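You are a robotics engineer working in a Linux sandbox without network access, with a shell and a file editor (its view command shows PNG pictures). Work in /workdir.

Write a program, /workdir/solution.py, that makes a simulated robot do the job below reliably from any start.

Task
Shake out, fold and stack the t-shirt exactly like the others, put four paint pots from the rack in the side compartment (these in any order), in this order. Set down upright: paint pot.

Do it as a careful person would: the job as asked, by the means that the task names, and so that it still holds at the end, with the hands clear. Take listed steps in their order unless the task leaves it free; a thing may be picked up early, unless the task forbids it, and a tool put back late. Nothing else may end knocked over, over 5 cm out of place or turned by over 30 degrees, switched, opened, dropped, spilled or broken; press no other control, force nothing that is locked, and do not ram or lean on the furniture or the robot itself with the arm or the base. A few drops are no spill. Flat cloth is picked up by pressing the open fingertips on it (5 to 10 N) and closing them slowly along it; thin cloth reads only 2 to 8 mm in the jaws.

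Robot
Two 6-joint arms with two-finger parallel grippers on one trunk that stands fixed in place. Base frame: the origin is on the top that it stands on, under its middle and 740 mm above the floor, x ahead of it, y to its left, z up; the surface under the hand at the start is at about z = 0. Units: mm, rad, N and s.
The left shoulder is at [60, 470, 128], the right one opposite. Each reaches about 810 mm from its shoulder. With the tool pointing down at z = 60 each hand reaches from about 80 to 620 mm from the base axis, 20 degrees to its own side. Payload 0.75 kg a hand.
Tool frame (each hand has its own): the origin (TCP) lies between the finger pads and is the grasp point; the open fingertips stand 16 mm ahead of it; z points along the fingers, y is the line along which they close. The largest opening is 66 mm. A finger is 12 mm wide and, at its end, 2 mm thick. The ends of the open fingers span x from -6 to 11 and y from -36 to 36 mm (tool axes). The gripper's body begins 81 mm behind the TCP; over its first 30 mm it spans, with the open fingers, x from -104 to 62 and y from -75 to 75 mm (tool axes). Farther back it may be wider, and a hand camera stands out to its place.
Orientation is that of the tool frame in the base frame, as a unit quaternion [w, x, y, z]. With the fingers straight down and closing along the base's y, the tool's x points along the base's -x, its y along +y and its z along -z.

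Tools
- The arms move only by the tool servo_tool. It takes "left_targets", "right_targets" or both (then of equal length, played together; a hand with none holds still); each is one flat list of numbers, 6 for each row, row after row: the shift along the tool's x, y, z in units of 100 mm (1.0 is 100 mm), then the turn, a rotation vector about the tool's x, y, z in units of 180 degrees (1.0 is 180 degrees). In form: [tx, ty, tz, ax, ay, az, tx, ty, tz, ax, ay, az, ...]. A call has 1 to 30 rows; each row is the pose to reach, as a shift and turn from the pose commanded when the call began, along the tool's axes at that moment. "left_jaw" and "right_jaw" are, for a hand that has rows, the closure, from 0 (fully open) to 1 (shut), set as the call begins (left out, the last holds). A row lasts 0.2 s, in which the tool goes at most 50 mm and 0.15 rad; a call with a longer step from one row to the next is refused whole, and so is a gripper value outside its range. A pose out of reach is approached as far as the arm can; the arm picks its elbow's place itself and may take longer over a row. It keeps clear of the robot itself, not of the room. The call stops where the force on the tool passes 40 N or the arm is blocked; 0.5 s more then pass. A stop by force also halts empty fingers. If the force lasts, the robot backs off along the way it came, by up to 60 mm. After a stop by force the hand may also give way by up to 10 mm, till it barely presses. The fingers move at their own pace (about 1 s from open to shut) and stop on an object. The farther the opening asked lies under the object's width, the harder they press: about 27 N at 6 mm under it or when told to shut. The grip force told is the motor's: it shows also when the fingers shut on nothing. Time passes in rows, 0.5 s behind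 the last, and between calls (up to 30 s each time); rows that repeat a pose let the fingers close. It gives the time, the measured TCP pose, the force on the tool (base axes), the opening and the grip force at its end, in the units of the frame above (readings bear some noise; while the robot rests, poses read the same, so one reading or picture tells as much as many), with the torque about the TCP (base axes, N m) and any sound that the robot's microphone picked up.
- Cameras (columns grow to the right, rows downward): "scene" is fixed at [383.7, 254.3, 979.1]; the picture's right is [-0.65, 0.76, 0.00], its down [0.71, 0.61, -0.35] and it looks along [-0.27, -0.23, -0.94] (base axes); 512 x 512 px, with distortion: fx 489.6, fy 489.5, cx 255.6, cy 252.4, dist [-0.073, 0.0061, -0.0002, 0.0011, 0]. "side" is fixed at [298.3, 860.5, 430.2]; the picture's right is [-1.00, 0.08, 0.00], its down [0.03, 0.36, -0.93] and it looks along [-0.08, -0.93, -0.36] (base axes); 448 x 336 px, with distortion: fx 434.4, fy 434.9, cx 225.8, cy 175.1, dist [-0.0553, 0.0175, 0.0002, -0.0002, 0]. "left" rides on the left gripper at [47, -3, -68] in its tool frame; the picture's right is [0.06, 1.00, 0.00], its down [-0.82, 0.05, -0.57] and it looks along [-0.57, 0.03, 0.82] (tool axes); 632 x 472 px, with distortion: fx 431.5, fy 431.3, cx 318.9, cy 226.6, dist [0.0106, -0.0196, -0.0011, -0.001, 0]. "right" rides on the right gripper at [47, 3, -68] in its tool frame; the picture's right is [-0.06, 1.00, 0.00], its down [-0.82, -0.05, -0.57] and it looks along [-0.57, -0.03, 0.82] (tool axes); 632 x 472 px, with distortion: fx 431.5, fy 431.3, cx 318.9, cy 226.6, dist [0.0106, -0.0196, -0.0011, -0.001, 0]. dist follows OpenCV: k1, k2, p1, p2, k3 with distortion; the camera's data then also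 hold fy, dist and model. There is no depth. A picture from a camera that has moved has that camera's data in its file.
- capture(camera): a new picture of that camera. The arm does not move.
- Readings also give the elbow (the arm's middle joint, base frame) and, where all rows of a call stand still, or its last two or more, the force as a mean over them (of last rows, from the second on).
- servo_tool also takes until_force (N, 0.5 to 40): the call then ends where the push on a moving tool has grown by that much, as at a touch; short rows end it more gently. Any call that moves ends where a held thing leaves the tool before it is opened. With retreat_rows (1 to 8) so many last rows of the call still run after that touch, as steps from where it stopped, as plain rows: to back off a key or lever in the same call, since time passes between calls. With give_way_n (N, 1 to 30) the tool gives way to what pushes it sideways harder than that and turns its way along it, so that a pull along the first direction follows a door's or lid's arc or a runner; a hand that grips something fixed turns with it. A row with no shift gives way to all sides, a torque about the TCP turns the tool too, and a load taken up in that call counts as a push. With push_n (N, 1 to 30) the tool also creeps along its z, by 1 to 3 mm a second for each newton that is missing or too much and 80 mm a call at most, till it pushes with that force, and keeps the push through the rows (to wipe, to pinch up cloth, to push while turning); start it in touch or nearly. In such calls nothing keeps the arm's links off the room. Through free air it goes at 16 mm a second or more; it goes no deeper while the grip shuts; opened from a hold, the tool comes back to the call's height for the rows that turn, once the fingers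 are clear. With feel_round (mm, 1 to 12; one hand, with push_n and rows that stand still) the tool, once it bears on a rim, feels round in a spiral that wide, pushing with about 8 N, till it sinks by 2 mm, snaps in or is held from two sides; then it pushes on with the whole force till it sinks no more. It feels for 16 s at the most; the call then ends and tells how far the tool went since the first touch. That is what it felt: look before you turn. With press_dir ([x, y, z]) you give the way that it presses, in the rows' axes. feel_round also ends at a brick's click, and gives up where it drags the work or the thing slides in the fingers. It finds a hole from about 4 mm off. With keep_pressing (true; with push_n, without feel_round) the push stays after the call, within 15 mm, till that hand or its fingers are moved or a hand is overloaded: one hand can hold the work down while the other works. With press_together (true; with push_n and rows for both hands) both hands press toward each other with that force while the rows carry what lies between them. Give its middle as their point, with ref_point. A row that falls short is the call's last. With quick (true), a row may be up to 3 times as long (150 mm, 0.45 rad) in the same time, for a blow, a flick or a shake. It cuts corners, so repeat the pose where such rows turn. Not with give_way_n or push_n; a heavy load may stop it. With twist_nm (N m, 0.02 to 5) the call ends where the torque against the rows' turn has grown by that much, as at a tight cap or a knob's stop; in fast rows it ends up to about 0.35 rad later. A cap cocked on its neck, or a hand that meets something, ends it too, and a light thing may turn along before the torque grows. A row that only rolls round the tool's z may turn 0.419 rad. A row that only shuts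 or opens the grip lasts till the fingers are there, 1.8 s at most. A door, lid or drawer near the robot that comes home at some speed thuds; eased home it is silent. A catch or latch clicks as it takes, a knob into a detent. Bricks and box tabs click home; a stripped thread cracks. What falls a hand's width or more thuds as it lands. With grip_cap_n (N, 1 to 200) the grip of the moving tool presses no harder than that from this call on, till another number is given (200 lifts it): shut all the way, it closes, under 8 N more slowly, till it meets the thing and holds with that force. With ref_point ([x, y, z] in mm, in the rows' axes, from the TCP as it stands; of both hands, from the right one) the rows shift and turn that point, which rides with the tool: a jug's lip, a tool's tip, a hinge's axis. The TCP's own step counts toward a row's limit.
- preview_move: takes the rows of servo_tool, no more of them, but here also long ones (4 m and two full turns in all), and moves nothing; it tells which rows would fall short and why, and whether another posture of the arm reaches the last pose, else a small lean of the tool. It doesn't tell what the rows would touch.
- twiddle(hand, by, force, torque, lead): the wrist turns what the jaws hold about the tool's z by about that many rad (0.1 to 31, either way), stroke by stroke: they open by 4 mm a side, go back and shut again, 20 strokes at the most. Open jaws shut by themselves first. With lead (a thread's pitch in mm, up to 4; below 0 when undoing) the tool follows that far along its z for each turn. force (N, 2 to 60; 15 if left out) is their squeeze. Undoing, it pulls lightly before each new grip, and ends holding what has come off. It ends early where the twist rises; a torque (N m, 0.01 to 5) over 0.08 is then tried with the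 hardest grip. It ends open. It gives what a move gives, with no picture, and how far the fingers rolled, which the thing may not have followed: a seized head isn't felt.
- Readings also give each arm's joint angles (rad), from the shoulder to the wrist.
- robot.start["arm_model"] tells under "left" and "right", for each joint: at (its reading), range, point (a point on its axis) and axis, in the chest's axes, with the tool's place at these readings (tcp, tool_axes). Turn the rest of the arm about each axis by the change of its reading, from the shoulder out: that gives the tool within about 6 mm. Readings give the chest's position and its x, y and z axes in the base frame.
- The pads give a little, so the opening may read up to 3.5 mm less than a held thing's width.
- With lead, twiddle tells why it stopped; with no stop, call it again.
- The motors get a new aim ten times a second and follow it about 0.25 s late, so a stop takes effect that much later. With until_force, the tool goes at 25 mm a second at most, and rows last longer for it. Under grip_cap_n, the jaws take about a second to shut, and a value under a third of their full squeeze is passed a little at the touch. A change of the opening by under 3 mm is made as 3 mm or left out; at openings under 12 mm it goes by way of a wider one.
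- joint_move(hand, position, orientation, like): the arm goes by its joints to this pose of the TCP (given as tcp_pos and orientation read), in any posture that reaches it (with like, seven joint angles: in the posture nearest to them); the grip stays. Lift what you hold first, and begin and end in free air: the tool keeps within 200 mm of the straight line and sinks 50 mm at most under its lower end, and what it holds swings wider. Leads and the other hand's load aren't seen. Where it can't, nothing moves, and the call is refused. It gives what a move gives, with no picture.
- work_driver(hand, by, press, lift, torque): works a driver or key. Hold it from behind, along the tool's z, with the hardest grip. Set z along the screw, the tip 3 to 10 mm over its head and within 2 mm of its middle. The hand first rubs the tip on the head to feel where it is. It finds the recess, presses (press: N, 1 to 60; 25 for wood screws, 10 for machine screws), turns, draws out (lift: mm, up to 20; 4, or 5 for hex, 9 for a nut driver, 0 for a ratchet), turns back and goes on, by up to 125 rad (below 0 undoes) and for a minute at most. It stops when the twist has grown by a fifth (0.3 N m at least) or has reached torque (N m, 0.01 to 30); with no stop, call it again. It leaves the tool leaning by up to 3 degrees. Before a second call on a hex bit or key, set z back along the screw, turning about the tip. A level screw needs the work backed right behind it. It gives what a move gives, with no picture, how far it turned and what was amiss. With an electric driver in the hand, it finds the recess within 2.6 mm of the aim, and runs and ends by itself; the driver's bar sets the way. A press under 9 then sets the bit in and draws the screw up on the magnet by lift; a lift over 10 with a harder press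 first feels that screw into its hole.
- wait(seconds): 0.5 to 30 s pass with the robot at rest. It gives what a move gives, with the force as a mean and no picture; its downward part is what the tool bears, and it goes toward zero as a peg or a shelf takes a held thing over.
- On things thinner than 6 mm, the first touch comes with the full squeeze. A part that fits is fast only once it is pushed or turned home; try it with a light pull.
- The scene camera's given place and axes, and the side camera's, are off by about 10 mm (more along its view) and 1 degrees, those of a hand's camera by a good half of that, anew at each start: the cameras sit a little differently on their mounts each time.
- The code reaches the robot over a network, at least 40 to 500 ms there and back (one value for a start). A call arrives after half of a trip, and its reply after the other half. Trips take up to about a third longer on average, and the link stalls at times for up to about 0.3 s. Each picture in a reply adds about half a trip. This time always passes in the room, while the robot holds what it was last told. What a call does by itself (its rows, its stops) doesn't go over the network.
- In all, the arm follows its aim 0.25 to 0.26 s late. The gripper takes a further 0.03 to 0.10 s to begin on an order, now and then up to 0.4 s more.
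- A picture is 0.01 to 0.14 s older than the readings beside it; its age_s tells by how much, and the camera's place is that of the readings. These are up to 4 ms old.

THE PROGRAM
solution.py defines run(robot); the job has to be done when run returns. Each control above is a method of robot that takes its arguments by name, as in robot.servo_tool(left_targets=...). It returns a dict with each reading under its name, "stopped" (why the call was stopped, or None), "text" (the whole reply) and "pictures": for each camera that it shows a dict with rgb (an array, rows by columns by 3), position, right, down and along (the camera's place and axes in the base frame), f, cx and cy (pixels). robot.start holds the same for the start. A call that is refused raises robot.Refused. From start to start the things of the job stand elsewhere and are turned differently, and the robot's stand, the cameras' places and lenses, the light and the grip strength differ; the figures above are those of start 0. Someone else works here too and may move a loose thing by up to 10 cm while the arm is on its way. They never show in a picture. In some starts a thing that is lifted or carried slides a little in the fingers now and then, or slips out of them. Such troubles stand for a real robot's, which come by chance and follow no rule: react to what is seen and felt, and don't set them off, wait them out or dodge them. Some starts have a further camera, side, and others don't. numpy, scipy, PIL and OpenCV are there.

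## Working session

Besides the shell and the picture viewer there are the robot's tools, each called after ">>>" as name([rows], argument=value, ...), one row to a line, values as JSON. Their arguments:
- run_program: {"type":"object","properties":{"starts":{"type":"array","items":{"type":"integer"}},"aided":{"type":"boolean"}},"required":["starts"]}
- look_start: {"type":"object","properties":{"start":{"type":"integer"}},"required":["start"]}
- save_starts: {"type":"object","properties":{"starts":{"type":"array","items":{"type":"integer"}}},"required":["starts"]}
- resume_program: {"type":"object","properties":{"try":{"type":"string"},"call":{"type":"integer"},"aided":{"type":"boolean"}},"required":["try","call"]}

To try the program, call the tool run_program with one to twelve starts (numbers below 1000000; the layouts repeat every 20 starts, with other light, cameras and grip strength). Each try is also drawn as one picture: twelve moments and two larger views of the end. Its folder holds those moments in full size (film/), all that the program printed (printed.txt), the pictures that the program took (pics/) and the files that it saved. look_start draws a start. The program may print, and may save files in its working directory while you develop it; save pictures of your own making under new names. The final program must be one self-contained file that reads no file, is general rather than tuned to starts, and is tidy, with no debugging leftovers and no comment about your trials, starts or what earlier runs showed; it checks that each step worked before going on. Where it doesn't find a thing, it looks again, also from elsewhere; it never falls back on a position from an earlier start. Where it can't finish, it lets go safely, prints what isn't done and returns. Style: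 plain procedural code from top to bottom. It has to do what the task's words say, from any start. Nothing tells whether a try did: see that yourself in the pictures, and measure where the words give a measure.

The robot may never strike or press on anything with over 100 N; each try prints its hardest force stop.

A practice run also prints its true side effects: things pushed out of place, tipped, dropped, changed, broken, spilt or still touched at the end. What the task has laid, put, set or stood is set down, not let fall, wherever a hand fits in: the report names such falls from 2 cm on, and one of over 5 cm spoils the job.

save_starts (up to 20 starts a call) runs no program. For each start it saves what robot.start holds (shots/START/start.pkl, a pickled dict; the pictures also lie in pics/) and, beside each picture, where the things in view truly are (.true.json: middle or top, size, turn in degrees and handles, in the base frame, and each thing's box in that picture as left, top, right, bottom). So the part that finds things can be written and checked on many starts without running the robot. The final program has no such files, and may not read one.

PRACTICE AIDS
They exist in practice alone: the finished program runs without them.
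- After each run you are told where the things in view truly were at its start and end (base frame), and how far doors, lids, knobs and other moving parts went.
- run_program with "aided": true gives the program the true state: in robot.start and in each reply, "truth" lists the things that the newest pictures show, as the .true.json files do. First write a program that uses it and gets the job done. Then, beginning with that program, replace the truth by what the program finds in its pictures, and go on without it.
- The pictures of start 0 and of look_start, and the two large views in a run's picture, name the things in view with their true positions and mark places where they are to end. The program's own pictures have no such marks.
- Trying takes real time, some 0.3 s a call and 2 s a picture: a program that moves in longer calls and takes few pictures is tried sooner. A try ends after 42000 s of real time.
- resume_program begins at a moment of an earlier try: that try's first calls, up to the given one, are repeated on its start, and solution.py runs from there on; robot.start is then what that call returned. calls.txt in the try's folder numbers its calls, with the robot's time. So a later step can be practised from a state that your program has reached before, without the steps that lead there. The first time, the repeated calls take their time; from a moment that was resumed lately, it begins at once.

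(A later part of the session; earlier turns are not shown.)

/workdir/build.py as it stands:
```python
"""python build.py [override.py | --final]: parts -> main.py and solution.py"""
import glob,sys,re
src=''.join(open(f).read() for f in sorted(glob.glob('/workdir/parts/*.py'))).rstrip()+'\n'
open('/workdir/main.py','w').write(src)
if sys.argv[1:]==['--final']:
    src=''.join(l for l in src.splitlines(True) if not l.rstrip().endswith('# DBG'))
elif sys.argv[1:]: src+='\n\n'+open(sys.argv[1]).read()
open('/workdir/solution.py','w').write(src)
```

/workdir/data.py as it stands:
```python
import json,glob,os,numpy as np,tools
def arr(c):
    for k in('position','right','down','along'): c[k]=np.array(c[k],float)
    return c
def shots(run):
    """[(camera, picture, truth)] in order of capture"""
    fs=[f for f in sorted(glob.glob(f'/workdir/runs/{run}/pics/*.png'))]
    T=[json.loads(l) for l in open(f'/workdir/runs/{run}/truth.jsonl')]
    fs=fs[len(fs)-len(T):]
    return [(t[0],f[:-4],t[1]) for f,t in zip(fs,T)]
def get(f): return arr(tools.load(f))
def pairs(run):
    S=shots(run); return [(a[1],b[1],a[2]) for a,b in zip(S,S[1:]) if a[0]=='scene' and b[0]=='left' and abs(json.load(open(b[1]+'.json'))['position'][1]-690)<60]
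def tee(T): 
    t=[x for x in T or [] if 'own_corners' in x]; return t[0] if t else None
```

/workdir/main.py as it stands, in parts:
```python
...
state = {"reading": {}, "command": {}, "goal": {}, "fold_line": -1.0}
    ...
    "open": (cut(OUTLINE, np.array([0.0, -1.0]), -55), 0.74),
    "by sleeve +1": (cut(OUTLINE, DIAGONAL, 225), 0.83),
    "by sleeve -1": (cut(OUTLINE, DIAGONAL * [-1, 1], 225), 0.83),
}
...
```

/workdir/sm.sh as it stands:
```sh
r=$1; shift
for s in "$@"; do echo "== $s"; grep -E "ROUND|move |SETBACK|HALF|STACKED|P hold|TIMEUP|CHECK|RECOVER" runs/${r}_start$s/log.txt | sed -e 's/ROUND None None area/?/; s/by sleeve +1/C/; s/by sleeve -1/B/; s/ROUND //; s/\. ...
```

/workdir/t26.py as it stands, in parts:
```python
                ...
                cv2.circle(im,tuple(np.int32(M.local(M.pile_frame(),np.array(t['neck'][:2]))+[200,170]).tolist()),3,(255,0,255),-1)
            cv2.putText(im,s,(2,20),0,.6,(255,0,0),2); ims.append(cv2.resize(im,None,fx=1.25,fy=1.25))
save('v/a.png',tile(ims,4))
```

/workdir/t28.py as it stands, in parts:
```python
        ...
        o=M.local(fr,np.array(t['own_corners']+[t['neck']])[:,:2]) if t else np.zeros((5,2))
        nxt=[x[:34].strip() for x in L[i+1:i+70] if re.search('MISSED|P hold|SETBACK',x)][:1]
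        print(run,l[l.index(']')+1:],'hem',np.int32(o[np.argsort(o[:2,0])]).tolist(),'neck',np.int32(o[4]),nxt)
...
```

```bash
cd /workdir; cat > o_dev.py <<'E'
TIME_ALLOWED, TIME_PER_FOLD = 780, 330
_untidiness = untidiness
def untidiness():
    value = _untidiness()
    log('UNTIDY', value)
    return 9 if state['reading']['clock'] < 430 else value
E
python build.py o_dev.py; cp -r parts parts_036
```

```text
(no output)
```

>>> run_program(starts=[68,69,70,71,72,73,74,75,76,77,78,79], aided=true)

```text
start 68: the program ran to its end; ended at 934 s after 531 calls; force stops 0; side effects: none; picture: runs/036_start68/film.png
truly, at the start (base frame, mm): teal t-shirt middle [314.0, 337.0, 30.0], its own corners (two of the hem, then the upper outer ends) [[234.0, 328.0, 2.0], [314.0, 307.0, 5.0], [334.0, 253.0, 1.0], [230.0, 400.0, 1.0]], the middle of its top edge [414.0, 350.0, 9.0], 17% lying open; paint pot middle [137.0, -183.0, 30.0], turned 83.0 degrees; side compartment top [370.0, -28.0, 4.0], turned 89.0 degrees; paint pot middle [144.0, -124.0, 30.0], turned 83.0 degrees; paint pot middle [151.0, -64.0, 30.0], turned 83.0 degrees; paint pot middle [158.0, -4.0, 30.0], turned 83.0 degrees; gift box middle [367.0, -154.0, 15.0], turned 89.0 degrees; folded t-shirt middle [370.0, -200.0, 35.0], turned 89.0 degrees; folded t-shirt middle [364.0, -201.0, 14.0], turned 88.0 degrees; rack middle [147.0, -94.0, 5.0], turned 83.0 degrees
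truly, at the end (base frame, mm): teal t-shirt middle [388.0, -209.0, 57.0], its own corners (two of the hem, then the upper outer ends) [[296.0, -204.0, 47.0], [263.0, -149.0, 47.0], [356.0, -245.0, 63.0], [382.0, -196.0, 47.0]], the middle of its top edge [269.0, -215.0, 52.0], 28% lying open; paint pot middle [413.0, -28.0, 28.0], turned -9.0 degrees; side compartment top [370.0, -28.0, 4.0], turned 89.0 degrees; paint pot middle [363.0, -28.0, 28.0], turned -8.0 degrees; paint pot middle [313.0, -26.0, 28.0], turned -8.0 degrees; paint pot middle [263.0, -26.0, 28.0], turned -8.0 degrees; folded t-shirt middle [370.0, -200.0, 35.0], turned 89.0 degrees; folded t-shirt middle [364.0, -201.0, 14.0], turned 88.0 degrees; gift box middle [367.0, -153.0, 15.0], turned 89.0 degrees; rack middle [145.0, -105.0, 5.0], turned 83.0 degrees
The t-shirt is stacked and the four pots are in the side compartment.

start 69: the program ran to its end; ended at 693 s after 400 calls; force stops 0; side effects: none; picture: runs/036_start69/film.png
truly, at the start (base frame, mm): teal t-shirt middle [321.0, 333.0, 30.0], its own corners (two of the hem, then the upper outer ends) [[308.0, 254.0, 2.0], [351.0, 325.0, 5.0], [407.0, 330.0, 1.0], [238.0, 270.0, 1.0]], the middle of its top edge [336.0, 433.0, 9.0], 17% lying open; paint pot middle [154.0, -110.0, 30.0], turned 91.0 degrees; side compartment top [355.0, 2.0, 4.0], turned 91.0 degrees; paint pot middle [155.0, -170.0, 30.0], turned 91.0 degrees; paint pot middle [153.0, 10.0, 30.0], turned 91.0 degrees; paint pot middle [153.0, -50.0, 30.0], turned 91.0 degrees; folded t-shirt middle [363.0, -169.0, 35.0], turned 92.0 degrees; gift box middle [358.0, -123.0, 15.0], turned 91.0 degrees; folded t-shirt middle [356.0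, -173.0, 14.0], turned 91.0 degrees; rack middle [154.0, -80.0, 5.0], turned 91.0 degrees
truly, at the end (base frame, mm): teal t-shirt middle [368.0, -172.0, 56.0], its own corners (two of the hem, then the upper outer ends) [[259.0, -191.0, 47.0], [256.0, -102.0, 47.0], [384.0, -192.0, 51.0], [350.0, -154.0, 46.0]], the middle of its top edge [251.0, -168.0, 53.0], 29% lying open; paint pot middle [389.0, 7.0, 28.0], turned 4.0 degrees; side compartment top [343.0, 4.0, 4.0], turned 93.0 degrees; paint pot middle [335.0, 6.0, 28.0], turned 6.0 degrees; paint pot middle [286.0, 1.0, 28.0], turned 7.0 degrees; paint pot middle [234.0, 1.0, 28.0], turned 5.0 degrees; folded t-shirt middle [356.0, -168.0, 35.0], turned 94.0 degrees; folded t-shirt middle [347.0, -172.0, 14.0], turned 93.0 degrees; gift box middle [350.0, -121.0, 15.0], turned 93.0 degrees
The t-shirt is stacked and the four pots are in the side compartment.

start 70: the program ran to its end; ended at 892 s after 489 calls; force stops 0; side effects: none; picture: runs/036_start70/film.png
truly, at the start (base frame, mm): teal t-shirt middle [326.0, 336.0, 30.0], its own corners (two of the hem, then the upper outer ends) [[373.0, 271.0, 2.0], [352.0, 351.0, 5.0], [389.0, 395.0, 1.0], [312.0, 232.0, 1.0]], the middle of its top edge [265.0, 417.0, 9.0], 18% lying open; paint pot middle [154.0, -9.0, 30.0], turned 93.0 degrees; side compartment top [378.0, -8.0, 4.0], turned 90.0 degrees; paint pot middle [157.0, -69.0, 30.0], turned 93.0 degrees; paint pot middle [163.0, -189.0, 30.0], turned 93.0 degrees; paint pot middle [160.0, -129.0, 30.0], turned 93.0 degrees; folded t-shirt middle [383.0, -180.0, 35.0], turned 91.0 degrees; gift box middle [379.0, -133.0, 15.0], turned 90.0 degrees; folded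 t-shirt middle [376.0, -183.0, 14.0], turned 90.0 degrees; rack middle [158.0, -99.0, 5.0], turned 93.0 degrees
truly, at the end (base frame, mm): teal t-shirt middle [406.0, 333.0, 6.0], its own corners (two of the hem, then the upper outer ends) [[260.0, 518.0, 2.0], [213.0, 224.0, 2.0], [445.0, 92.0, 18.0], [551.0, 560.0, 1.0]], the middle of its top edge [482.0, 322.0, 10.0], 76% lying open; paint pot middle [421.0, -2.0, 28.0], turned 6.0 degrees; side compartment top [374.0, -6.0, 4.0], turned 91.0 degrees; paint pot middle [371.0, -6.0, 28.0], turned 4.0 degrees; paint pot middle [318.0, -2.0, 28.0], turned 6.0 degrees; paint pot middle [270.0, -5.0, 28.0], turned 5.0 degrees; folded t-shirt middle [381.0, -178.0, 35.0], turned 92.0 degrees; folded t-shirt middle [374.0, -181.0, 14.0], turned 90.0 degrees; gift box middle [377.0, -131.0, 15.0], turned 91.0 degrees; rack middle [155.0, -105.0, 5.0], turned 93.0 degrees
Not done: the t-shirt is not folded and stacked

start 71: the program ran to its end; ended at 734 s after 438 calls; force stops 0; side effects: none; picture: runs/036_start71/film.png
truly, at the start (base frame, mm): teal t-shirt middle [325.0, 344.0, 30.0], its own corners (two of the hem, then the upper outer ends) [[399.0, 375.0, 2.0], [316.0, 374.0, 5.0], [282.0, 419.0, 1.0], [423.0, 308.0, 1.0]], the middle of its top edge [232.0, 304.0, 9.0], 17% lying open; paint pot middle [155.0, -170.0, 30.0], turned 90.0 degrees; side compartment top [380.0, -23.0, 4.0], turned 89.0 degrees; paint pot middle [155.0, 10.0, 30.0], turned 90.0 degrees; paint pot middle [155.0, -50.0, 30.0], turned 90.0 degrees; paint pot middle [155.0, -110.0, 30.0], turned 90.0 degrees; rack middle [155.0, -80.0, 5.0], turned 90.0 degrees; folded t-shirt middle [381.0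, -195.0, 35.0], turned 90.0 degrees; gift box middle [378.0, -148.0, 15.0], turned 89.0 degrees; folded t-shirt middle [375.0, -196.0, 14.0], turned 88.0 degrees
truly, at the end (base frame, mm): teal t-shirt middle [408.0, -202.0, 57.0], its own corners (two of the hem, then the upper outer ends) [[333.0, -203.0, 47.0], [321.0, -174.0, 47.0], [404.0, -223.0, 61.0], [393.0, -197.0, 49.0]], the middle of its top edge [275.0, -177.0, 51.0], 29% lying open; paint pot middle [425.0, -22.0, 28.0], turned -4.0 degrees; side compartment top [380.0, -22.0, 4.0], turned 89.0 degrees; paint pot middle [377.0, -15.0, 28.0], turned -3.0 degrees; paint pot middle [325.0, -15.0, 28.0], turned -3.0 degrees; paint pot middle [278.0, -15.0, 28.0], turned -3.0 degrees; folded t-shirt middle [381.0, -194.0, 35.0], turned 89.0 degrees; folded t-shirt middle [375.0, -195.0, 14.0], turned 88.0 degrees; gift box middle [378.0, -148.0, 15.0], turned 89.0 degrees
The t-shirt is stacked and the four pots are in the side compartment.

start 72: the program ran to its end; ended at 560 s after 308 calls; force stops 0; side effects: none; picture: runs/036_start72/film.png
truly, at the start (base frame, mm): teal t-shirt middle [324.0, 346.0, 30.0], its own corners (two of the hem, then the upper outer ends) [[386.0, 396.0, 2.0], [307.0, 371.0, 5.0], [262.0, 406.0, 1.0], [428.0, 338.0, 1.0]], the middle of its top edge [246.0, 281.0, 9.0], 17% lying open; paint pot middle [158.0, 5.0, 30.0], turned 91.0 degrees; side compartment top [362.0, -4.0, 4.0], turned 94.0 degrees; paint pot middle [160.0, -115.0, 30.0], turned 91.0 degrees; paint pot middle [160.0, -175.0, 30.0], turned 91.0 degrees; paint pot middle [159.0, -55.0, 30.0], turned 91.0 degrees; folded t-shirt middle [379.0, -175.0, 35.0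], turned 95.0 degrees; gift box middle [371.0, -129.0, 15.0], turned 94.0 degrees; folded t-shirt middle [369.0, -181.0, 14.0], turned 94.0 degrees; rack middle [159.0, -85.0, 5.0], turned 91.0 degrees
truly, at the end (base frame, mm): teal t-shirt middle [399.0, -188.0, 57.0], its own corners (two of the hem, then the upper outer ends) [[290.0, -209.0, 47.0], [285.0, -148.0, 47.0], [413.0, -218.0, 67.0], [365.0, -180.0, 49.0]], the middle of its top edge [281.0, -192.0, 53.0], 28% lying open; paint pot middle [413.0, 3.0, 28.0], turned 6.0 degrees; side compartment top [360.0, -7.0, 4.0], turned 94.0 degrees; paint pot middle [357.0, -5.0, 28.0], turned 6.0 degrees; paint pot middle [311.0, -10.0, 28.0], turned 6.0 degrees; paint pot middle [258.0, -13.0, 28.0], turned 6.0 degrees; folded t-shirt middle [377.0, -177.0, 35.0], turned 95.0 degrees; folded t-shirt middle [368.0, -184.0, 14.0], turned 94.0 degrees; gift box middle [370.0, -131.0, 15.0], turned 94.0 degrees; rack middle [156.0, -93.0, 5.0], turned 91.0 degrees
Not done: the t-shirt is on the pile, but not neatly folded

start 73: the program ran to its end; ended at 865 s after 458 calls; force stops 0; side effects: none; picture: runs/036_start73/film.png
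truly, at the start (base frame, mm): teal t-shirt middle [325.0, 335.0, 30.0], its own corners (two of the hem, then the upper outer ends) [[362.0, 264.0, 2.0], [353.0, 346.0, 5.0], [396.0, 384.0, 1.0], [296.0, 235.0, 1.0]], the middle of its top edge [277.0, 424.0, 9.0], 18% lying open; paint pot middle [163.0, 6.0, 30.0], turned 85.0 degrees; side compartment top [365.0, 5.0, 4.0], turned 90.0 degrees; paint pot middle [149.0, -173.0, 30.0], turned 85.0 degrees; paint pot middle [154.0, -114.0, 30.0], turned 85.0 degrees; paint pot middle [159.0, -54.0, 30.0], turned 85.0 degrees; folded t-shirt middle [369.0, -167.0, 35.0], turned 91.0 degrees; gift box middle [365.0, -120.0, 15.0], turned 90.0 degrees; folded t-shirt middle [363.0, -169.0, 14.0], turned 89.0 degrees; rack middle [156.0, -84.0, 5.0], turned 85.0 degrees
truly, at the end (base frame, mm): teal t-shirt middle [400.0, -181.0, 57.0], its own corners (two of the hem, then the upper outer ends) [[353.0, -161.0, 48.0], [296.0, -129.0, 47.0], [377.0, -205.0, 65.0], [387.0, -174.0, 52.0]], the middle of its top edge [271.0, -183.0, 51.0], 29% lying open; paint pot middle [413.0, 5.0, 28.0], turned -5.0 degrees; side compartment top [365.0, 5.0, 4.0], turned 90.0 degrees; paint pot middle [364.0, 11.0, 28.0], turned -7.0 degrees; paint pot middle [311.0, 10.0, 28.0], turned -5.0 degrees; paint pot middle [262.0, 12.0, 28.0], turned -4.0 degrees; folded t-shirt middle [369.0, -166.0, 35.0], turned 91.0 degrees; folded t-shirt middle [363.0, -169.0, 14.0], turned 89.0 degrees; gift box middle [365.0, -120.0, 15.0], turned 90.0 degrees
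Not done: the t-shirt is on the pile, but not neatly folded

start 74: the program ran to its end; ended at 699 s after 408 calls; force stops 0; side effects: none; picture: runs/036_start74/film.png
truly, at the start (base frame, mm): teal t-shirt middle [315.0, 345.0, 30.0], its own corners (two of the hem, then the upper outer ends) [[278.0, 416.0, 2.0], [287.0, 333.0, 5.0], [244.0, 296.0, 1.0], [344.0, 445.0, 1.0]], the middle of its top edge [364.0, 256.0, 9.0], 17% lying open; paint pot middle [151.0, -190.0, 30.0], turned 92.0 degrees; side compartment top [385.0, -10.0, 4.0], turned 83.0 degrees; paint pot middle [144.0, -10.0, 30.0], turned 92.0 degrees; paint pot middle [149.0, -130.0, 30.0], turned 92.0 degrees; paint pot middle [146.0, -70.0, 30.0], turned 92.0 degrees; folded t-shirt middle [369.0, -182.0, 35.0], turned 84.0 degrees; gift box middle [371.0, -135.0, 15.0], turned 83.0 degrees; folded t-shirt middle [363.0, -178.0, 14.0], turned 83.0 degrees; rack middle [148.0, -100.0, 5.0], turned 92.0 degrees
truly, at the end (base frame, mm): teal t-shirt middle [392.0, -194.0, 58.0], its own corners (two of the hem, then the upper outer ends) [[305.0, -173.0, 47.0], [286.0, -134.0, 47.0], [418.0, -207.0, 69.0], [375.0, -176.0, 46.0]], the middle of its top edge [277.0, -178.0, 52.0], 27% lying open; paint pot middle [435.0, -13.0, 28.0], turned -3.0 degrees; side compartment top [386.0, -11.0, 4.0], turned 83.0 degrees; paint pot middle [382.0, -13.0, 28.0], turned -3.0 degrees; paint pot middle [333.0, -6.0, 28.0], turned -2.0 degrees; paint pot middle [284.0, 0.0, 28.0], turned -1.0 degrees; folded t-shirt middle [370.0, -182.0, 35.0], turned 84.0 degrees; folded t-shirt middle [364.0, -178.0, 14.0], turned 83.0 degrees; gift box middle [371.0, -135.0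, 15.0], turned 83.0 degrees; rack middle [144.0, -109.0, 5.0], turned 93.0 degrees
The t-shirt is stacked and the four pots are in the side compartment.

start 75: the program ran to its end; ended at 636 s after 344 calls; force stops 0; side effects: none; picture: runs/036_start75/film.png
truly, at the start (base frame, mm): teal t-shirt middle [327.0, 339.0, 30.0], its own corners (two of the hem, then the upper outer ends) [[396.0, 297.0, 2.0], [345.0, 363.0, 5.0], [361.0, 418.0, 1.0], [355.0, 238.0, 1.0]], the middle of its top edge [239.0, 389.0, 9.0], 17% lying open; paint pot middle [144.0, -188.0, 30.0], turned 84.0 degrees; side compartment top [367.0, -26.0, 4.0], turned 90.0 degrees; paint pot middle [156.0, -69.0, 30.0], turned 84.0 degrees; paint pot middle [163.0, -9.0, 30.0], turned 84.0 degrees; paint pot middle [150.0, -129.0, 30.0], turned 84.0 degrees; folded t-shirt middle [372.0, -198.0, 35.0], turned 91.0 degrees; gift box middle [368.0, -151.0, 15.0], turned 90.0 degrees; folded t-shirt middle [365.0, -200.0, 14.0], turned 90.0 degrees; rack middle [153.0, -99.0, 5.0], turned 84.0 degrees
truly, at the end (base frame, mm): teal t-shirt middle [387.0, -204.0, 58.0], its own corners (two of the hem, then the upper outer ends) [[262.0, -218.0, 47.0], [277.0, -123.0, 47.0], [422.0, -222.0, 52.0], [362.0, -166.0, 46.0]], the middle of its top edge [280.0, -206.0, 61.0], 27% lying open; paint pot middle [409.0, -25.0, 28.0], turned -4.0 degrees; side compartment top [365.0, -25.0, 4.0], turned 91.0 degrees; paint pot middle [359.0, -26.0, 28.0], turned -4.0 degrees; paint pot middle [309.0, -27.0, 28.0], turned -6.0 degrees; paint pot middle [257.0, -28.0, 28.0], turned -5.0 degrees; folded t-shirt middle [371.0, -197.0, 35.0], turned 91.0 degrees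; folded t-shirt middle [364.0, -200.0, 14.0], turned 90.0 degrees; gift box middle [366.0, -151.0, 15.0], turned 91.0 degrees; rack middle [153.0, -110.0, 5.0], turned 84.0 degrees
Not done: the t-shirt is on the pile, but not neatly folded

start 76: the program ran to its end; ended at 896 s after 509 calls; force stops 0; side effects: none; picture: runs/036_start76/film.png
truly, at the start (base frame, mm): teal t-shirt middle [326.0, 343.0, 30.0], its own corners (two of the hem, then the upper outer ends) [[404.0, 361.0, 2.0], [322.0, 374.0, 5.0], [296.0, 425.0, 1.0], [416.0, 291.0, 1.0]], the middle of its top edge [228.0, 319.0, 9.0], 18% lying open; paint pot middle [164.0, -191.0, 30.0], turned 92.0 degrees; side compartment top [363.0, 3.0, 4.0], turned 94.0 degrees; paint pot middle [158.0, -11.0, 30.0], turned 92.0 degrees; paint pot middle [160.0, -71.0, 30.0], turned 92.0 degrees; paint pot middle [162.0, -131.0, 30.0], turned 92.0 degrees; folded t-shirt middle [378.0, -168.0, 35.0], turned 94.0 degrees; gift box middle [371.0, -122.0, 15.0], turned 94.0 degrees; folded t-shirt middle [368.0, -173.0, 14.0], turned 93.0 degrees; rack middle [161.0, -101.0, 5.0], turned 92.0 degrees
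truly, at the end (base frame, mm): teal t-shirt middle [397.0, -171.0, 55.0], its own corners (two of the hem, then the upper outer ends) [[316.0, -203.0, 47.0], [277.0, -126.0, 47.0], [394.0, -195.0, 51.0], [373.0, -155.0, 46.0]], the middle of its top edge [268.0, -167.0, 47.0], 31% lying open; paint pot middle [411.0, 10.0, 28.0], turned 6.0 degrees; side compartment top [363.0, 3.0, 4.0], turned 94.0 degrees; paint pot middle [356.0, 3.0, 28.0], turned 5.0 degrees; paint pot middle [309.0, 0.0, 28.0], turned 6.0 degrees; paint pot middle [257.0, -3.0, 28.0], turned 5.0 degrees; folded t-shirt middle [377.0, -168.0, 35.0], turned 94.0 degrees; folded t-shirt middle [368.0, -174.0, 14.0], turned 93.0 degrees; gift box middle [371.0, -122.0, 15.0], turned 94.0 degrees; rack middle [157.0, -113.0, 5.0], turned 91.0 degrees
Not done: the t-shirt is on the pile, but not neatly folded

start 77: the program ran to its end; ended at 861 s after 491 calls; force stops 0; side effects: none; picture: runs/036_start77/film.png
truly, at the start (base frame, mm): teal t-shirt middle [322.0, 346.0, 30.0], its own corners (two of the hem, then the upper outer ends) [[371.0, 410.0, 2.0], [300.0, 367.0, 5.0], [248.0, 390.0, 1.0], [426.0, 363.0, 1.0]], the middle of its top edge [262.0, 265.0, 9.0], 18% lying open; paint pot middle [155.0, -50.0, 30.0], turned 90.0 degrees; side compartment top [355.0, 1.0, 4.0], turned 92.0 degrees; paint pot middle [155.0, -170.0, 30.0], turned 90.0 degrees; paint pot middle [155.0, 10.0, 30.0], turned 90.0 degrees; paint pot middle [155.0, -110.0, 30.0], turned 90.0 degrees; folded t-shirt middle [364.0, -171.0, 35.0], turned 92.0 degrees; gift box middle [359.0, -125.0, 15.0], turned 92.0 degrees; folded t-shirt middle [356.0, -175.0, 14.0], turned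 91.0 degrees; rack middle [155.0, -80.0, 5.0], turned 90.0 degrees
truly, at the end (base frame, mm): teal t-shirt middle [362.0, -191.0, 58.0], its own corners (two of the hem, then the upper outer ends) [[233.0, -225.0, 33.0], [256.0, -107.0, 47.0], [393.0, -215.0, 51.0], [326.0, -161.0, 49.0]], the middle of its top edge [255.0, -178.0, 51.0], 27% lying open; paint pot middle [404.0, -3.0, 28.0], turned 1.0 degrees; side compartment top [350.0, -8.0, 4.0], turned 92.0 degrees; paint pot middle [357.0, -3.0, 28.0], turned -1.0 degrees; paint pot middle [307.0, -11.0, 28.0], turned -5.0 degrees; paint pot middle [252.0, -15.0, 28.0], turned -5.0 degrees; folded t-shirt middle [359.0, -180.0, 35.0], turned 92.0 degrees; folded t-shirt middle [351.0, -183.0, 14.0], turned 91.0 degrees; gift box middle [353.0, -133.0, 15.0], turned 92.0 degrees
The t-shirt is stacked and the four pots are in the side compartment.

start 78: the program ran to its end; ended at 597 s after 348 calls; force stops 0; side effects: none; picture: runs/036_start78/film.png
truly, at the start (base frame, mm): teal t-shirt middle [313.0, 339.0, 30.0], its own corners (two of the hem, then the upper outer ends) [[235.0, 356.0, 2.0], [304.0, 310.0, 5.0], [306.0, 253.0, 1.0], [254.0, 425.0, 1.0]], the middle of its top edge [413.0, 319.0, 9.0], 18% lying open; paint pot middle [139.0, -170.0, 30.0], turned 87.0 degrees; side compartment top [366.0, -2.0, 4.0], turned 89.0 degrees; paint pot middle [145.0, -50.0, 30.0], turned 87.0 degrees; paint pot middle [148.0, 10.0, 30.0], turned 87.0 degrees; paint pot middle [142.0, -110.0, 30.0], turned 87.0 degrees; folded t-shirt middle [366.0, -174.0, 35.0], turned 89.0 degrees; gift box middle [363.0, -127.0, 15.0], turned 89.0 degrees; rack middle [144.0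, -80.0, 5.0], turned 87.0 degrees; folded t-shirt middle [360.0, -174.0, 14.0], turned 88.0 degrees
truly, at the end (base frame, mm): teal t-shirt middle [382.0, -176.0, 58.0], its own corners (two of the hem, then the upper outer ends) [[288.0, -195.0, 47.0], [273.0, -113.0, 52.0], [373.0, -181.0, 62.0], [378.0, -166.0, 46.0]], the middle of its top edge [266.0, -181.0, 52.0], 27% lying open; paint pot middle [403.0, -4.0, 28.0], turned -8.0 degrees; side compartment top [367.0, -2.0, 4.0], turned 89.0 degrees; paint pot middle [356.0, -1.0, 28.0], turned -9.0 degrees; paint pot middle [303.0, -6.0, 28.0], turned -8.0 degrees; paint pot middle [253.0, -6.0, 28.0], turned -7.0 degrees; folded t-shirt middle [366.0, -174.0, 35.0], turned 89.0 degrees; folded t-shirt middle [360.0, -175.0, 14.0], turned 88.0 degrees; gift box middle [364.0, -127.0, 15.0], turned 89.0 degrees
Not done: the t-shirt is on the pile, but not neatly folded

start 79: the program ran to its end; ended at 800 s after 439 calls; force stops 0; side effects: none; picture: runs/036_start79/film.png
truly, at the start (base frame, mm): teal t-shirt middle [323.0, 334.0, 30.0], its own corners (two of the hem, then the upper outer ends) [[336.0, 255.0, 2.0], [354.0, 336.0, 5.0], [406.0, 358.0, 1.0], [264.0, 247.0, 1.0]], the middle of its top edge [305.0, 434.0, 9.0], 18% lying open; paint pot middle [142.0, -129.0, 30.0], turned 88.0 degrees; side compartment top [351.0, -6.0, 4.0], turned 91.0 degrees; paint pot middle [144.0, -69.0, 30.0], turned 88.0 degrees; paint pot middle [147.0, -9.0, 30.0], turned 88.0 degrees; paint pot middle [140.0, -189.0, 30.0], turned 88.0 degrees; folded t-shirt middle [356.0, -178.0, 35.0], turned 91.0 degrees; gift box middle [352.0, -131.0, 15.0], turned 91.0 degrees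; folded t-shirt middle [350.0, -180.0, 14.0], turned 90.0 degrees; rack middle [143.0, -99.0, 5.0], turned 88.0 degrees
truly, at the end (base frame, mm): teal t-shirt middle [379.0, -184.0, 57.0], its own corners (two of the hem, then the upper outer ends) [[271.0, -198.0, 47.0], [264.0, -99.0, 47.0], [386.0, -211.0, 56.0], [370.0, -161.0, 47.0]], the middle of its top edge [265.0, -187.0, 56.0], 27% lying open; paint pot middle [394.0, -3.0, 28.0], turned 0.0 degrees; side compartment top [350.0, -6.0, 4.0], turned 91.0 degrees; paint pot middle [346.0, -15.0, 28.0], turned 0.0 degrees; paint pot middle [295.0, -14.0, 28.0], turned -1.0 degrees; paint pot middle [245.0, -18.0, 28.0], turned -1.0 degrees; folded t-shirt middle [356.0, -178.0, 35.0], turned 91.0 degrees; folded t-shirt middle [349.0, -181.0, 14.0], turned 90.0 degrees; gift box middle [351.0, -131.0, 15.0], turned 91.0 degrees; rack middle [143.0, -107.0, 5.0], turned 88.0 degrees
Not done: the t-shirt is on the pile, but not neatly folded
```

```bash
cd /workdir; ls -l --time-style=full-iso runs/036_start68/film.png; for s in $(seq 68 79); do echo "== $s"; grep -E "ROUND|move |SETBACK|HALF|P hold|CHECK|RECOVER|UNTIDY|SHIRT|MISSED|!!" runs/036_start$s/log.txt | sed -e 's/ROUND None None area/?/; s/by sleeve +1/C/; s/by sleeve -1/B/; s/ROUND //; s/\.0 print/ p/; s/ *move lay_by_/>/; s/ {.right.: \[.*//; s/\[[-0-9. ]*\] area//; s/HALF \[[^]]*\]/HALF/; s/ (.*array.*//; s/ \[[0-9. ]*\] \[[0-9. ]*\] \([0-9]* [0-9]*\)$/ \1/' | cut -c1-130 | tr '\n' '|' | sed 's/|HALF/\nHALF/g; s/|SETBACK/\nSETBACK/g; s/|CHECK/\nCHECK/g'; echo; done
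```

```text
-rw-r--r-- 1 agent agent 992741 1970-01-01 00:00:00.000000000 +0000 runs/036_start68/film.png
== 68
? 28716 p 48.0|? 61228 p 0.0|C  107228 p 184.0|>shoulders 1|open  132296 p 0.0|>side -1|? 116632 p 0.0|   MISSED {'left': 1.6}|open  121092 p 2560.0|>shoulders -1|ready  130680 p 9664.0
HALF 232 347 [238 244 246 244 242 240]|  P hold -244 43 6.8 2.4 176 169|  !! out of reach left [ 297. -293.  209.   70.    0.] 16|  !! out of reach left [ 297. -293.  209.   70.    0.] 16|  !! out of reach left [ 296. -290.  202.   71.    0.] 11
CHECK [0.8, 0.45, 0.29, 0.08] out [-3  4] [14  0] tips 5 mid -9 width 91 lean -0.05|UNTIDY 0.8|? 59948 p 0.0|? 70020 p 0.0|open  124068 p 0.0|>side -1|open  128232 p 0.0|>shoulders 1|? 116340 p 32.0|open  124116 p 0.0|>side -1|open  132368 p 0.0|>side 1|open  152180 p 6596.0|>shoulders -1|ready  152504 p 10332.0
HALF 235 359 [237 240 242 243 242 242]|  P hold -240 36 4.8 3.6 181 174|  !! out of reach left [ 295. -293.  209.   71.    0.] 15|  !! out of reach left [ 295. -293.  209.   71.    0.] 15|  !! out of reach left [ 294. -290.  202.   72.    0.] 10
CHECK [0.72, 0.54, 0.21, 0.04] out [ 0 -3] [12 12] tips 7 mid -7 width 92 lean -0.13|UNTIDY 0.72|SHIRT []|
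== 69
? 30160 p 0.0|   MISSED {'left': 2.0}|   MISSED {'left': 2.0}|? 61824 p 0.0|? 74504 p 116.0|open  123544 p 20.0|? 94588 p 0.0|open  123208 p 0.0|>side -1|open  131072 p 1200.0|>side -1|open  136560 p 2404.0|>side -1|open  135480 p 2516.0|>side 1|open  170624 p 20.0|>shoulders 1|   MISSED {'right': 2.0}|ready  135732 p 6204.0
HALF 228 348 [229 231 231 231 230 228]|   MISSED {'left': 3.7}|  P hold -231 33 4.8 3.7 175 167
CHECK [0.59, 0.3, 0.35, 0.16] out [10  1] [  0 -11] tips 2 mid -11 width 90 lean 0.01|UNTIDY 0.59|SHIRT []|
== 70
? 30288 p 0.0|? 57332 p 0.0|B  115924 p 9412.0|>side 1|open  159632 p 0.0|>shoulders 1|open  133560 p 3752.0|>side -1|open  157084 p 10152.0|>shoulders -1|ready  151416 p 10292.0
HALF 236 350 [236 243 245 245 245 243]|   MISSED {'right': 1.9}|  P hold -243 38 6.1 2.3 184 173
CHECK [0.93, 0.07, 0.03, 0.22] out [-2 15] [16 -7] tips -3 mid 1 width 95 lean 0.01|UNTIDY 0.93|? 56892 p 0.0|? 74416 p 2620.0|? 98620 p 8340.0|open  120652 p 0.0|>side -1|open  130856 p 20.0|>side -1|open  144204 p 0.0|>shoulders 1|ready  135156 p 5948.0
HALF 194 410 [241 256 268 278 286 126]|? 98724 p 8424.0|C  109864 p 0.0|>shoulders 1
SETBACK the shirt would not lie open|SHIRT ['the t-shirt is not folded and stacked']|
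== 71
? 31584 p 1332.0|? 61632 p 3776.0|open  114528 p 0.0|>side -1|open  133764 p 0.0|>shoulders 1|ready  128792 p 10508.0
HALF 237 356 [221 228 249 238 241 245]|  P hold -227 37 4.7 3.1 168 156|  !! out of reach left [ 315. -286.  209.   69.    0.] 15|  !! out of reach left [ 315. -286.  209.   69.    0.] 15
CHECK [2.99, 0.64, 1.33, 0.19] out [53  3] [-24  20] tips 9 mid -43 width 90 lean -0.08|UNTIDY 2.99|? 58400 p 0.0|? 88632 p 7436.0|B  107728 p 0.0|>side 1|open  119280 p 9104.0|>side -1|open  138320 p 9468.0|>shoulders -1|ready  136844 p 7936.0
HALF 233 352 [228 229 236 235 233 235]|  P hold -229 30 6.7 3.2 173 163|  !! out of reach left [ 312. -286.  209.   70.    0.] 13|  !! out of reach left [ 312. -286.  209.   70.    0.] 13
CHECK [1.07, 0.58, 0.19, 0.48] out [ 9 -4] [19 16] tips 8 mid -6 width 98 lean -0.04|UNTIDY 1.07|SHIRT []|
== 72
? 31932 p 1364.0|? 63480 p 5692.0|? 63024 p 4328.0|C  110176 p 0.0|>shoulders 1|open  136300 p 0.0|>side -1|open  148108 p 0.0|>shoulders 1|ready  142424 p 5344.0
HALF 221 401 [254 253 252 252 251 248]|ready  154344 p 10812.0
HALF 233 366 [239 241 242 243 243 242]|   MISSED {'left': 4.1}|  P hold -241 39 5.3 3.2 177 171
CHECK [2.49, 0.64, 1.16, 0.02] out [ 44 -12] [-37  11] tips 9 mid -37 width 92 lean -0.01|UNTIDY 2.49|SHIRT ['the t-shirt is on the pile, but not neatly folded']|
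== 73
? 30728 p 460.0|? 58868 p 0.0|C  117236 p 0.0|>shoulders 1|open  136788 p 7988.0|>side -1|open  157356 p 9572.0|>shoulders -1|ready  147916 p 9848.0
HALF 228 355 [234 236 238 240 240 238]|  P hold -237 40 7.8 3.7 173 162
CHECK [1.31, 0.85, 0.34, 0.41] out [  7 -11] [23 19] tips 14 mid 11 width 97 lean -0.04|UNTIDY 1.31|? 63628 p 0.0|? 89544 p 0.0|C  122964 p 9876.0|>shoulders 1|open  142984 p 20.0|>side -1|open  137352 p 0.0|>shoulders 1|open  129496 p 2156.0|>side -1|open  170936 p 8216.0|>shoulders -1|ready  151976 p 10056.0
HALF 234 359 [239 240 239 237 235 237]|  P hold -240 37 6.5 3.7 180 170
CHECK [1.41, 0.89, 0.32, 0.36] out [  1 -12] [25 17] tips 15 mid 10 width 96 lean -0.08|UNTIDY 1.41|SHIRT ['the t-shirt is on the pile, but not neatly folded']|
== 74
? 30664 p 48.0|? 63456 p 4640.0|   MISSED {'right': 1.6}|   MISSED {'right': 0.0}
SETBACK stopped in row 13 (right hand): the held thing left the tool; the commanded pose is now the measured one|? 87372 p 1716.0|? 91848 p 4300.0|C  105516 p 9820.0|>shoulders 1|? 73368 p 0.0|? 92600 p 5480.0|C  125444 p 0.0|>shoulders 1|ready  135556 p 6412.0
HALF 219 360 [249 250 251 252 252 253]|ready  153904 p 10388.0
HALF 232 361 [234 234 236 236 234 235]|   MISSED {'left': 3.6}|   MISSED {'left': 4.0}|  P hold -235 35 4.0 4.4 179 173
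CHECK [0.84, 0.79, 0.14, 0.15] out [ -1 -11] [10 15] tips 12 mid 5 width 94 lean 0.0|UNTIDY 0.84|SHIRT []|
== 75
? 29604 p 0.0|? 54800 p 0.0|? 96360 p 0.0|? 54756 p 0.0|B  100480 p 8268.0|open  121676 p 44.0|>side -1|open  176068 p 9972.0|>shoulders -1
SETBACK stopped in row 1 (right hand): the held thing left the tool; the commanded pose is now the measured one|? 58668 p 0.0|C  125332 p 0.0|>shoulders 1|ready  127708 p 5924.0
HALF 221 361 [242 243 242 245 245 246]|   MISSED {'left': 4.2}|  P hold -243 50 4.9 4.1 170 166|  !! out of reach left [ 305. -294.  209.   71.    0.] 19|  !! short [6.0]|  !! out of reach left [ 305. -294.  209.   71.    0.] 19|  !! out of reach left [ 304. -291.  202.   72.    0.] 14
CHECK [0.82, 1.06, 0.32, 0.44] out [  6 -10] [14  4] tips 18 mid 10 width 87 lean -0.01|UNTIDY 1.06|SHIRT ['the t-shirt is on the pile, but not neatly folded']|
== 76
? 29500 p 20.0|? 50196 p 0.0|B  110316 p 5472.0|>side 1|open  140512 p 0.0|>shoulders 1|open  128048 p 2100.0|>side -1|open  152292 p 7624.0|>shoulders -1|ready  147132 p 10584.0
HALF 234 356 [225 227 233 229 229 228]|   MISSED {'left': 3.7}|   MISSED {'left': 3.7}|  P hold -226 30 3.7 4.1 174 164
CHECK [1.35, 0.38, 0.18, 0.27] out [  7 -14] [ 0 24] tips 3 mid -6 width 95 lean -0.05|UNTIDY 1.35|? 62640 p 20.0|? 62588 p 20.0|? 104664 p 5836.0|? 91856 p 0.0|B  115236 p 0.0|>side 1|open  144960 p 10076.0|>shoulders -1|ready  143040 p 10324.0
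HALF 236 351 [228 231 237 241 231 218]|  P hold -228 34 5.2 5.2 171 160
CHECK [1.99, 1.25, 0.06, 0.1] out [11 35] [ 12 -25] tips -32 mid -2 width 91 lean -0.04|UNTIDY 1.99|SHIRT ['the t-shirt is on the pile, but not neatly folded']|
== 77
? 33944 p 924.0|? 70244 p 0.0|? 66628 p 0.0|open  116056 p 0.0|>side -1|open  132468 p 4332.0|>shoulders -1|open  129664 p 3592.0|>side -1|open  144056 p 5632.0|>shoulders -1|ready  134328 p 5024.0
HALF 228 358 [242 242 241 240 238 237]|  P hold -243 47 5.7 6.5 174 168
CHECK [1.74, 0.55, 0.15, 0.26] out [31  0] [-18   7] tips 7 mid -5 width 95 lean 0.07|UNTIDY 1.74|? 43940 p 0.0|C  99684 p 9684.0|>shoulders 1|open  117112 p 0.0|>side -1|open  165828 p 0.0|>shoulders 1|open  131196 p 7840.0|>side -1|open  140044 p 8296.0|>shoulders -1|ready  135976 p 8324.0
HALF 226 345 [238 240 242 241 241 239]|  P hold -239 44 7.3 3.4 173 166
CHECK [0.94, 0.2, 0.75, 0.31] out [-6  5] [16 -2] tips -1 mid 24 width 96 lean 0.17|UNTIDY 0.94|SHIRT []|
== 78
? 29996 p 0.0|? 47072 p 0.0|? 79504 p 0.0|C  115268 p 10628.0|>shoulders 1|open  133264 p 0.0|>side -1|open  121892 p 0.0|>side 1|? 107632 p 0.0|B  99296 p 0.0|>side 1|open  124864 p 9284.0|>shoulders -1|ready  146184 p 10440.0
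HALF 237 356 [232 230 232 233 232 231]|  P hold -233 37 5.7 3.6 172 161
CHECK [4.5, 4.3, 1.93, 3.53] out [-65  -7] [80 -7] tips -100 mid -62 width 50 lean -0.15|UNTIDY 4.5|SHIRT ['the t-shirt is on the pile, but not neatly folded']|
== 79
? 29876 p 32.0|? 70212 p 6792.0|? 67896 p 0.0|open  124980 p 668.0|>shoulders -1|open  136132 p 2980.0|>side -1|open  127532 p 20.0|>side 1|open  150388 p 20.0|>shoulders 1|ready  131620 p 4516.0
HALF 222 366 [228 233 233 234 235 233]|   MISSED {'left': 3.6}|   MISSED {'left': 4.1}|  P hold -232 41 3.6 4.3 167 163
CHECK [4.12, 1.37, 1.66, 2.9] out [-36 -12] [74 30] tips 25 mid 53 width 57 lean -0.01|UNTIDY 4.12|? 42124 p 0.0|C  102764 p 0.0|>shoulders 1|ready  133532 p 7360.0
HALF 224 353 [237 238 239 240 239 238]|   MISSED {'left': 3.8}|   MISSED {'left': 3.6}|  P hold -236 44 7.0 4.1 165 163
CHECK [7.89, 4.27, 1.32, 0.04] out [-103   12] [142  21] tips -99 mid -42 width 92 lean 0.03|UNTIDY 7.89|SHIRT ['the t-shirt is on the pile, but not neatly folded']|
```

```bash
cd /workdir; sed -i 's/cv2.resize(im,None,fx=1.25,fy=1.25)/im/; s/tile(ims,4)/tile(ims,5)/' t26.py; python t26.py $(for s in $(seq 68 79); do echo 036:$s; done) | grep -v CHECK; python var.py 036 $(seq 68 79) | grep -v '^$' | sed 's/ own .*top/ top/'
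```

```text
68 (3.0, array([ 0.8, -2.2, -0.1]), 0.065) 0.6
68 (0.0, array([ 1. , -1.6, -0.2]), 0.04) 0.7
69 (-3.0, array([2. , 3.3, 2.9]), 0.034) 0.6
70 (-3.0, array([-1.2,  0.8, -1.8]), 0.066) 0.6
71 (6.0, array([ 3. , -1.3, -7.7]), 0.018) 0.6
71 (0.0, array([-2. , -1.2, -5.6]), 0.037) 0.6
72 (3.0, array([ 4.4,  2.4, -1.8]), 0.017) 0.6
73 (0.0, array([-1.6, -0.2, -2.8]), 0.052) 0.6
73 (0.0, array([-1.6, -0.2, -2.3]), 0.061) 0.6
74 (0.0, array([0.9, 0.5, 1.9]), 0.103) 0.6
75 (0.0, array([ 1. , -0.2,  1.9]), 0.109) 0.6
76 (3.0, array([ 0.2,  0.6, -2.8]), 0.101) 0.6
76 (3.0, array([-0.3,  5. , -1.3]), 0.023) 0.6
77 (0.0, array([ 0.6, -0.8,  0.7]), 0.024) 0.6
77 (-6.0, array([-3.8, -0.7,  1.8]), 0.072) 0.6
78 (0.0, array([-6.2, -1.3,  2.1]), 0.026) 0.6
79 (-6.0, array([-5.4, -1.7,  5. ]), 0.016) 0.6
79 (3.0, array([-14.2,  -0.9,   0.1]), 0.016) 0.6
68 TACKED out [[-12,-16],[-6,-3],[-14,-15],[12,-9]] mid [16, 5] 58 neck [6, -116] 52 top 82 0.29
68 D near out [[-12,-13],[-6,-3],[-12,-14],[12,-9]] mid [15, 5] 57 neck [6, -118] 50 top 78 0.3
68 patted out [[-12,-13],[-6,-5],[-12,-13],[14,-10]] mid [16, 5] 56 neck [7, -119] 51 top 76 0.3
68 TACKED out [[-16,-24],[-18,-20],[-16,-9],[2,9]] mid [9, 18] 58 neck [15, -101] 51 top 87 0.28
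68 D near out [[-18,-22],[-16,-20],[-12,-11],[2,9]] mid [8, 18] 57 neck [16, -101] 52 top 87 0.28
68 patted out [[-18,-23],[-16,-22],[-12,-10],[0,12]] mid [9, 18] 57 neck [17, -101] 52 top 78 0.28
69 TACKED out [[-6,-33],[-18,-4],[-6,-16],[8,-10]] mid [5, 13] 57 neck [-6, -105] 53 top 86 0.28
69 D near out [[-6,-35],[-18,-4],[-6,-16],[8,-10]] mid [4, 12] 57 neck [-6, -105] 53 top 79 0.29
69 patted out [[-6,-35],[-20,-3],[-6,-16],[8,-11]] mid [5, 12] 56 neck [-7, -105] 53 top 79 0.29
70 TACKED out [[-6,-12],[-12,11],[-20,-16],[4,-13]] mid [12, -1] 59 neck [1, -118] 63 top 85 0.28
70 D near out [[-4,-11],[-12,11],[-16,-13],[4,-13]] mid [11, -1] 58 neck [2, -120] 61 top 78 0.29
70 patted out [[-4,-12],[-8,10],[-16,-13],[8,-14]] mid [12, -1] 57 neck [3, -120] 60 top 83 0.29
71 TACKED out [[-6,-27],[-8,-14],[2,-22],[0,7]] mid [-2, 13] 58 neck [21, -109] 52 top 86 0.28
71 D near out [[12,-35],[-8,-14],[4,-22],[0,7]] mid [-3, 13] 57 neck [21, -110] 53 top 83 0.29
71 patted out [[10,-35],[-6,-14],[2,-22],[2,5]] mid [-2, 13] 56 neck [22, -110] 51 top 83 0.29
71 TACKED out [[-46,-8],[-12,-29],[-6,-3],[16,-5]] mid [8, 28] 59 neck [-17, -105] 51 top 88 0.28
71 D near out [[-42,-7],[-10,-31],[10,-12],[14,-3]] mid [7, 27] 58 neck [-15, -105] 51 top 84 0.29
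71 patted out [[-40,-8],[-10,-29],[6,-9],[16,-6]] mid [8, 27] 57 neck [-17, -106] 51 top 81 0.29
72 TACKED out [[-16,-44],[-10,-11],[-20,1],[-2,9]] mid [11, 21] 58 neck [5, -96] 53 top 82 0.28
72 D near out [[-12,-43],[-10,-11],[-18,2],[-2,9]] mid [11, 21] 58 neck [5, -97] 53 top 82 0.28
72 patted out [[-12,-43],[-10,-11],[-20,3],[2,8]] mid [12, 21] 57 neck [6, -97] 53 top 80 0.28
73 TACKED out [[-6,-46],[0,-41],[-8,6],[20,-6]] mid [9, 33] 59 neck [13, -94] 54 top 92 0.28
73 D near out [[-8,-40],[0,-41],[-6,4],[20,-6]] mid [8, 32] 58 neck [14, -95] 54 top 91 0.28
73 patted out [[-8,-39],[0,-41],[-8,4],[20,-6]] mid [9, 33] 57 neck [14, -95] 54 top 83 0.28
73 TACKED out [[-12,-32],[6,-42],[-8,-7],[14,12]] mid [14, 31] 59 neck [13, -98] 52 top 85 0.28
73 D near out [[-16,-27],[6,-41],[-2,-7],[14,12]] mid [14, 31] 58 neck [12, -98] 52 top 85 0.29
73 patted out [[-18,-27],[6,-42],[-4,-6],[16,12]] mid [15, 31] 57 neck [14, -98] 51 top 82 0.29
74 TACKED out [[-26,-32],[-6,-36],[-16,-3],[0,-2]] mid [9, 23] 60 neck [2, -93] 53 top 87 0.27
74 D near out [[-18,-40],[-4,-36],[-24,5],[0,-2]] mid [9, 23] 59 neck [3, -94] 53 top 87 0.27
74 patted out [[-20,-40],[-2,-38],[-24,5],[4,-2]] mid [10, 23] 58 neck [6, -93] 52 top 81 0.27
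75 TACKED out [[-14,-28],[-4,-9],[-18,2],[-2,-43]] mid [4, 17] 60 neck [3, -90] 60 top 98 0.26
75 D near out [[-14,-28],[-4,-8],[-6,-8],[-6,-37]] mid [5, 16] 59 neck [4, -91] 60 top 97 0.26
75 patted out [[-14,-28],[-2,-9],[-14,-1],[-2,-34]] mid [7, 16] 58 neck [7, -91] 61 top 88 0.27
76 TACKED out [[-6,-49],[-18,-32],[-2,-11],[-18,25]] mid [0, 27] 59 neck [-4, -95] 49 top 87 0.27
76 D near out [[-2,-50],[-18,-32],[0,-9],[-18,25]] mid [0, 27] 58 neck [-3, -96] 50 top 81 0.27
76 patted out [[-4,-50],[-12,-39],[0,-9],[-14,23]] mid [1, 27] 58 neck [-2, -96] 49 top 81 0.27
76 TACKED out [[-14,-29],[4,-27],[4,-12],[12,-1]] mid [3, 20] 56 neck [-10, -106] 47 top 85 0.3
76 D near out [[-2,-36],[4,-27],[6,-10],[12,-1]] mid [2, 20] 55 neck [-10, -109] 47 top 77 0.31
76 patted out [[-2,-36],[4,-27],[6,-9],[14,-2]] mid [3, 20] 55 neck [-10, -109] 47 top 77 0.31
77 TACKED out [[-20,-23],[-14,-11],[-22,3],[8,-28]] mid [7, 14] 59 neck [11, -103] 56 top 92 0.27
77 D near out [[-22,-22],[-14,-11],[-10,-5],[8,-29]] mid [6, 14] 59 neck [11, -103] 56 top 91 0.27
77 patted out [[-22,-22],[-10,-12],[-12,-5],[8,-28]] mid [7, 14] 57 neck [12, -104] 56 top 81 0.27
77 TACKED out [[-20,-28],[-4,9],[-18,-16],[4,-54]] mid [10, 3] 60 neck [-9, -103] 53 top 94 0.26
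77 D near out [[-18,-26],[-4,8],[-18,-14],[4,-53]] mid [9, 3] 59 neck [-8, -104] 51 top 94 0.26
77 patted out [[-18,-27],[-4,8],[-20,-13],[10,-52]] mid [11, 3] 58 neck [-6, -104] 51 top 88 0.27
78 TACKED out [[0,-28],[-14,-25],[-4,-17],[-10,-6]] mid [2, 16] 59 neck [9, -100] 53 top 87 0.27
78 D near out [[-2,-26],[-14,-25],[2,-16],[-12,-5]] mid [1, 16] 58 neck [8, -99] 52 top 87 0.27
78 patted out [[-2,-26],[-12,-28],[2,-16],[-10,-5]] mid [2, 16] 58 neck [9, -100] 52 top 84 0.27
79 TACKED out [[-26,-35],[2,-46],[-8,-10],[30,-4]] mid [12, 37] 58 neck [12, -96] 51 top 89 0.29
79 D near out [[-12,-46],[2,-46],[-6,-6],[30,-4]] mid [12, 37] 58 neck [13, -96] 51 top 89 0.29
79 patted out [[-14,-46],[2,-45],[-6,-5],[30,-7]] mid [13, 36] 57 neck [13, -96] 51 top 81 0.29
79 TACKED out [[-14,-33],[-6,-22],[-18,-13],[-12,17]] mid [6, 23] 58 neck [8, -92] 56 top 83 0.27
79 D near out [[-14,-33],[-6,-22],[-18,-12],[-12,17]] mid [6, 23] 58 neck [6, -91] 56 top 80 0.27
79 patted out [[-14,-34],[-6,-24],[-18,-11],[-12,18]] mid [6, 23] 57 neck [7, -91] 56 top 80 0.27
```

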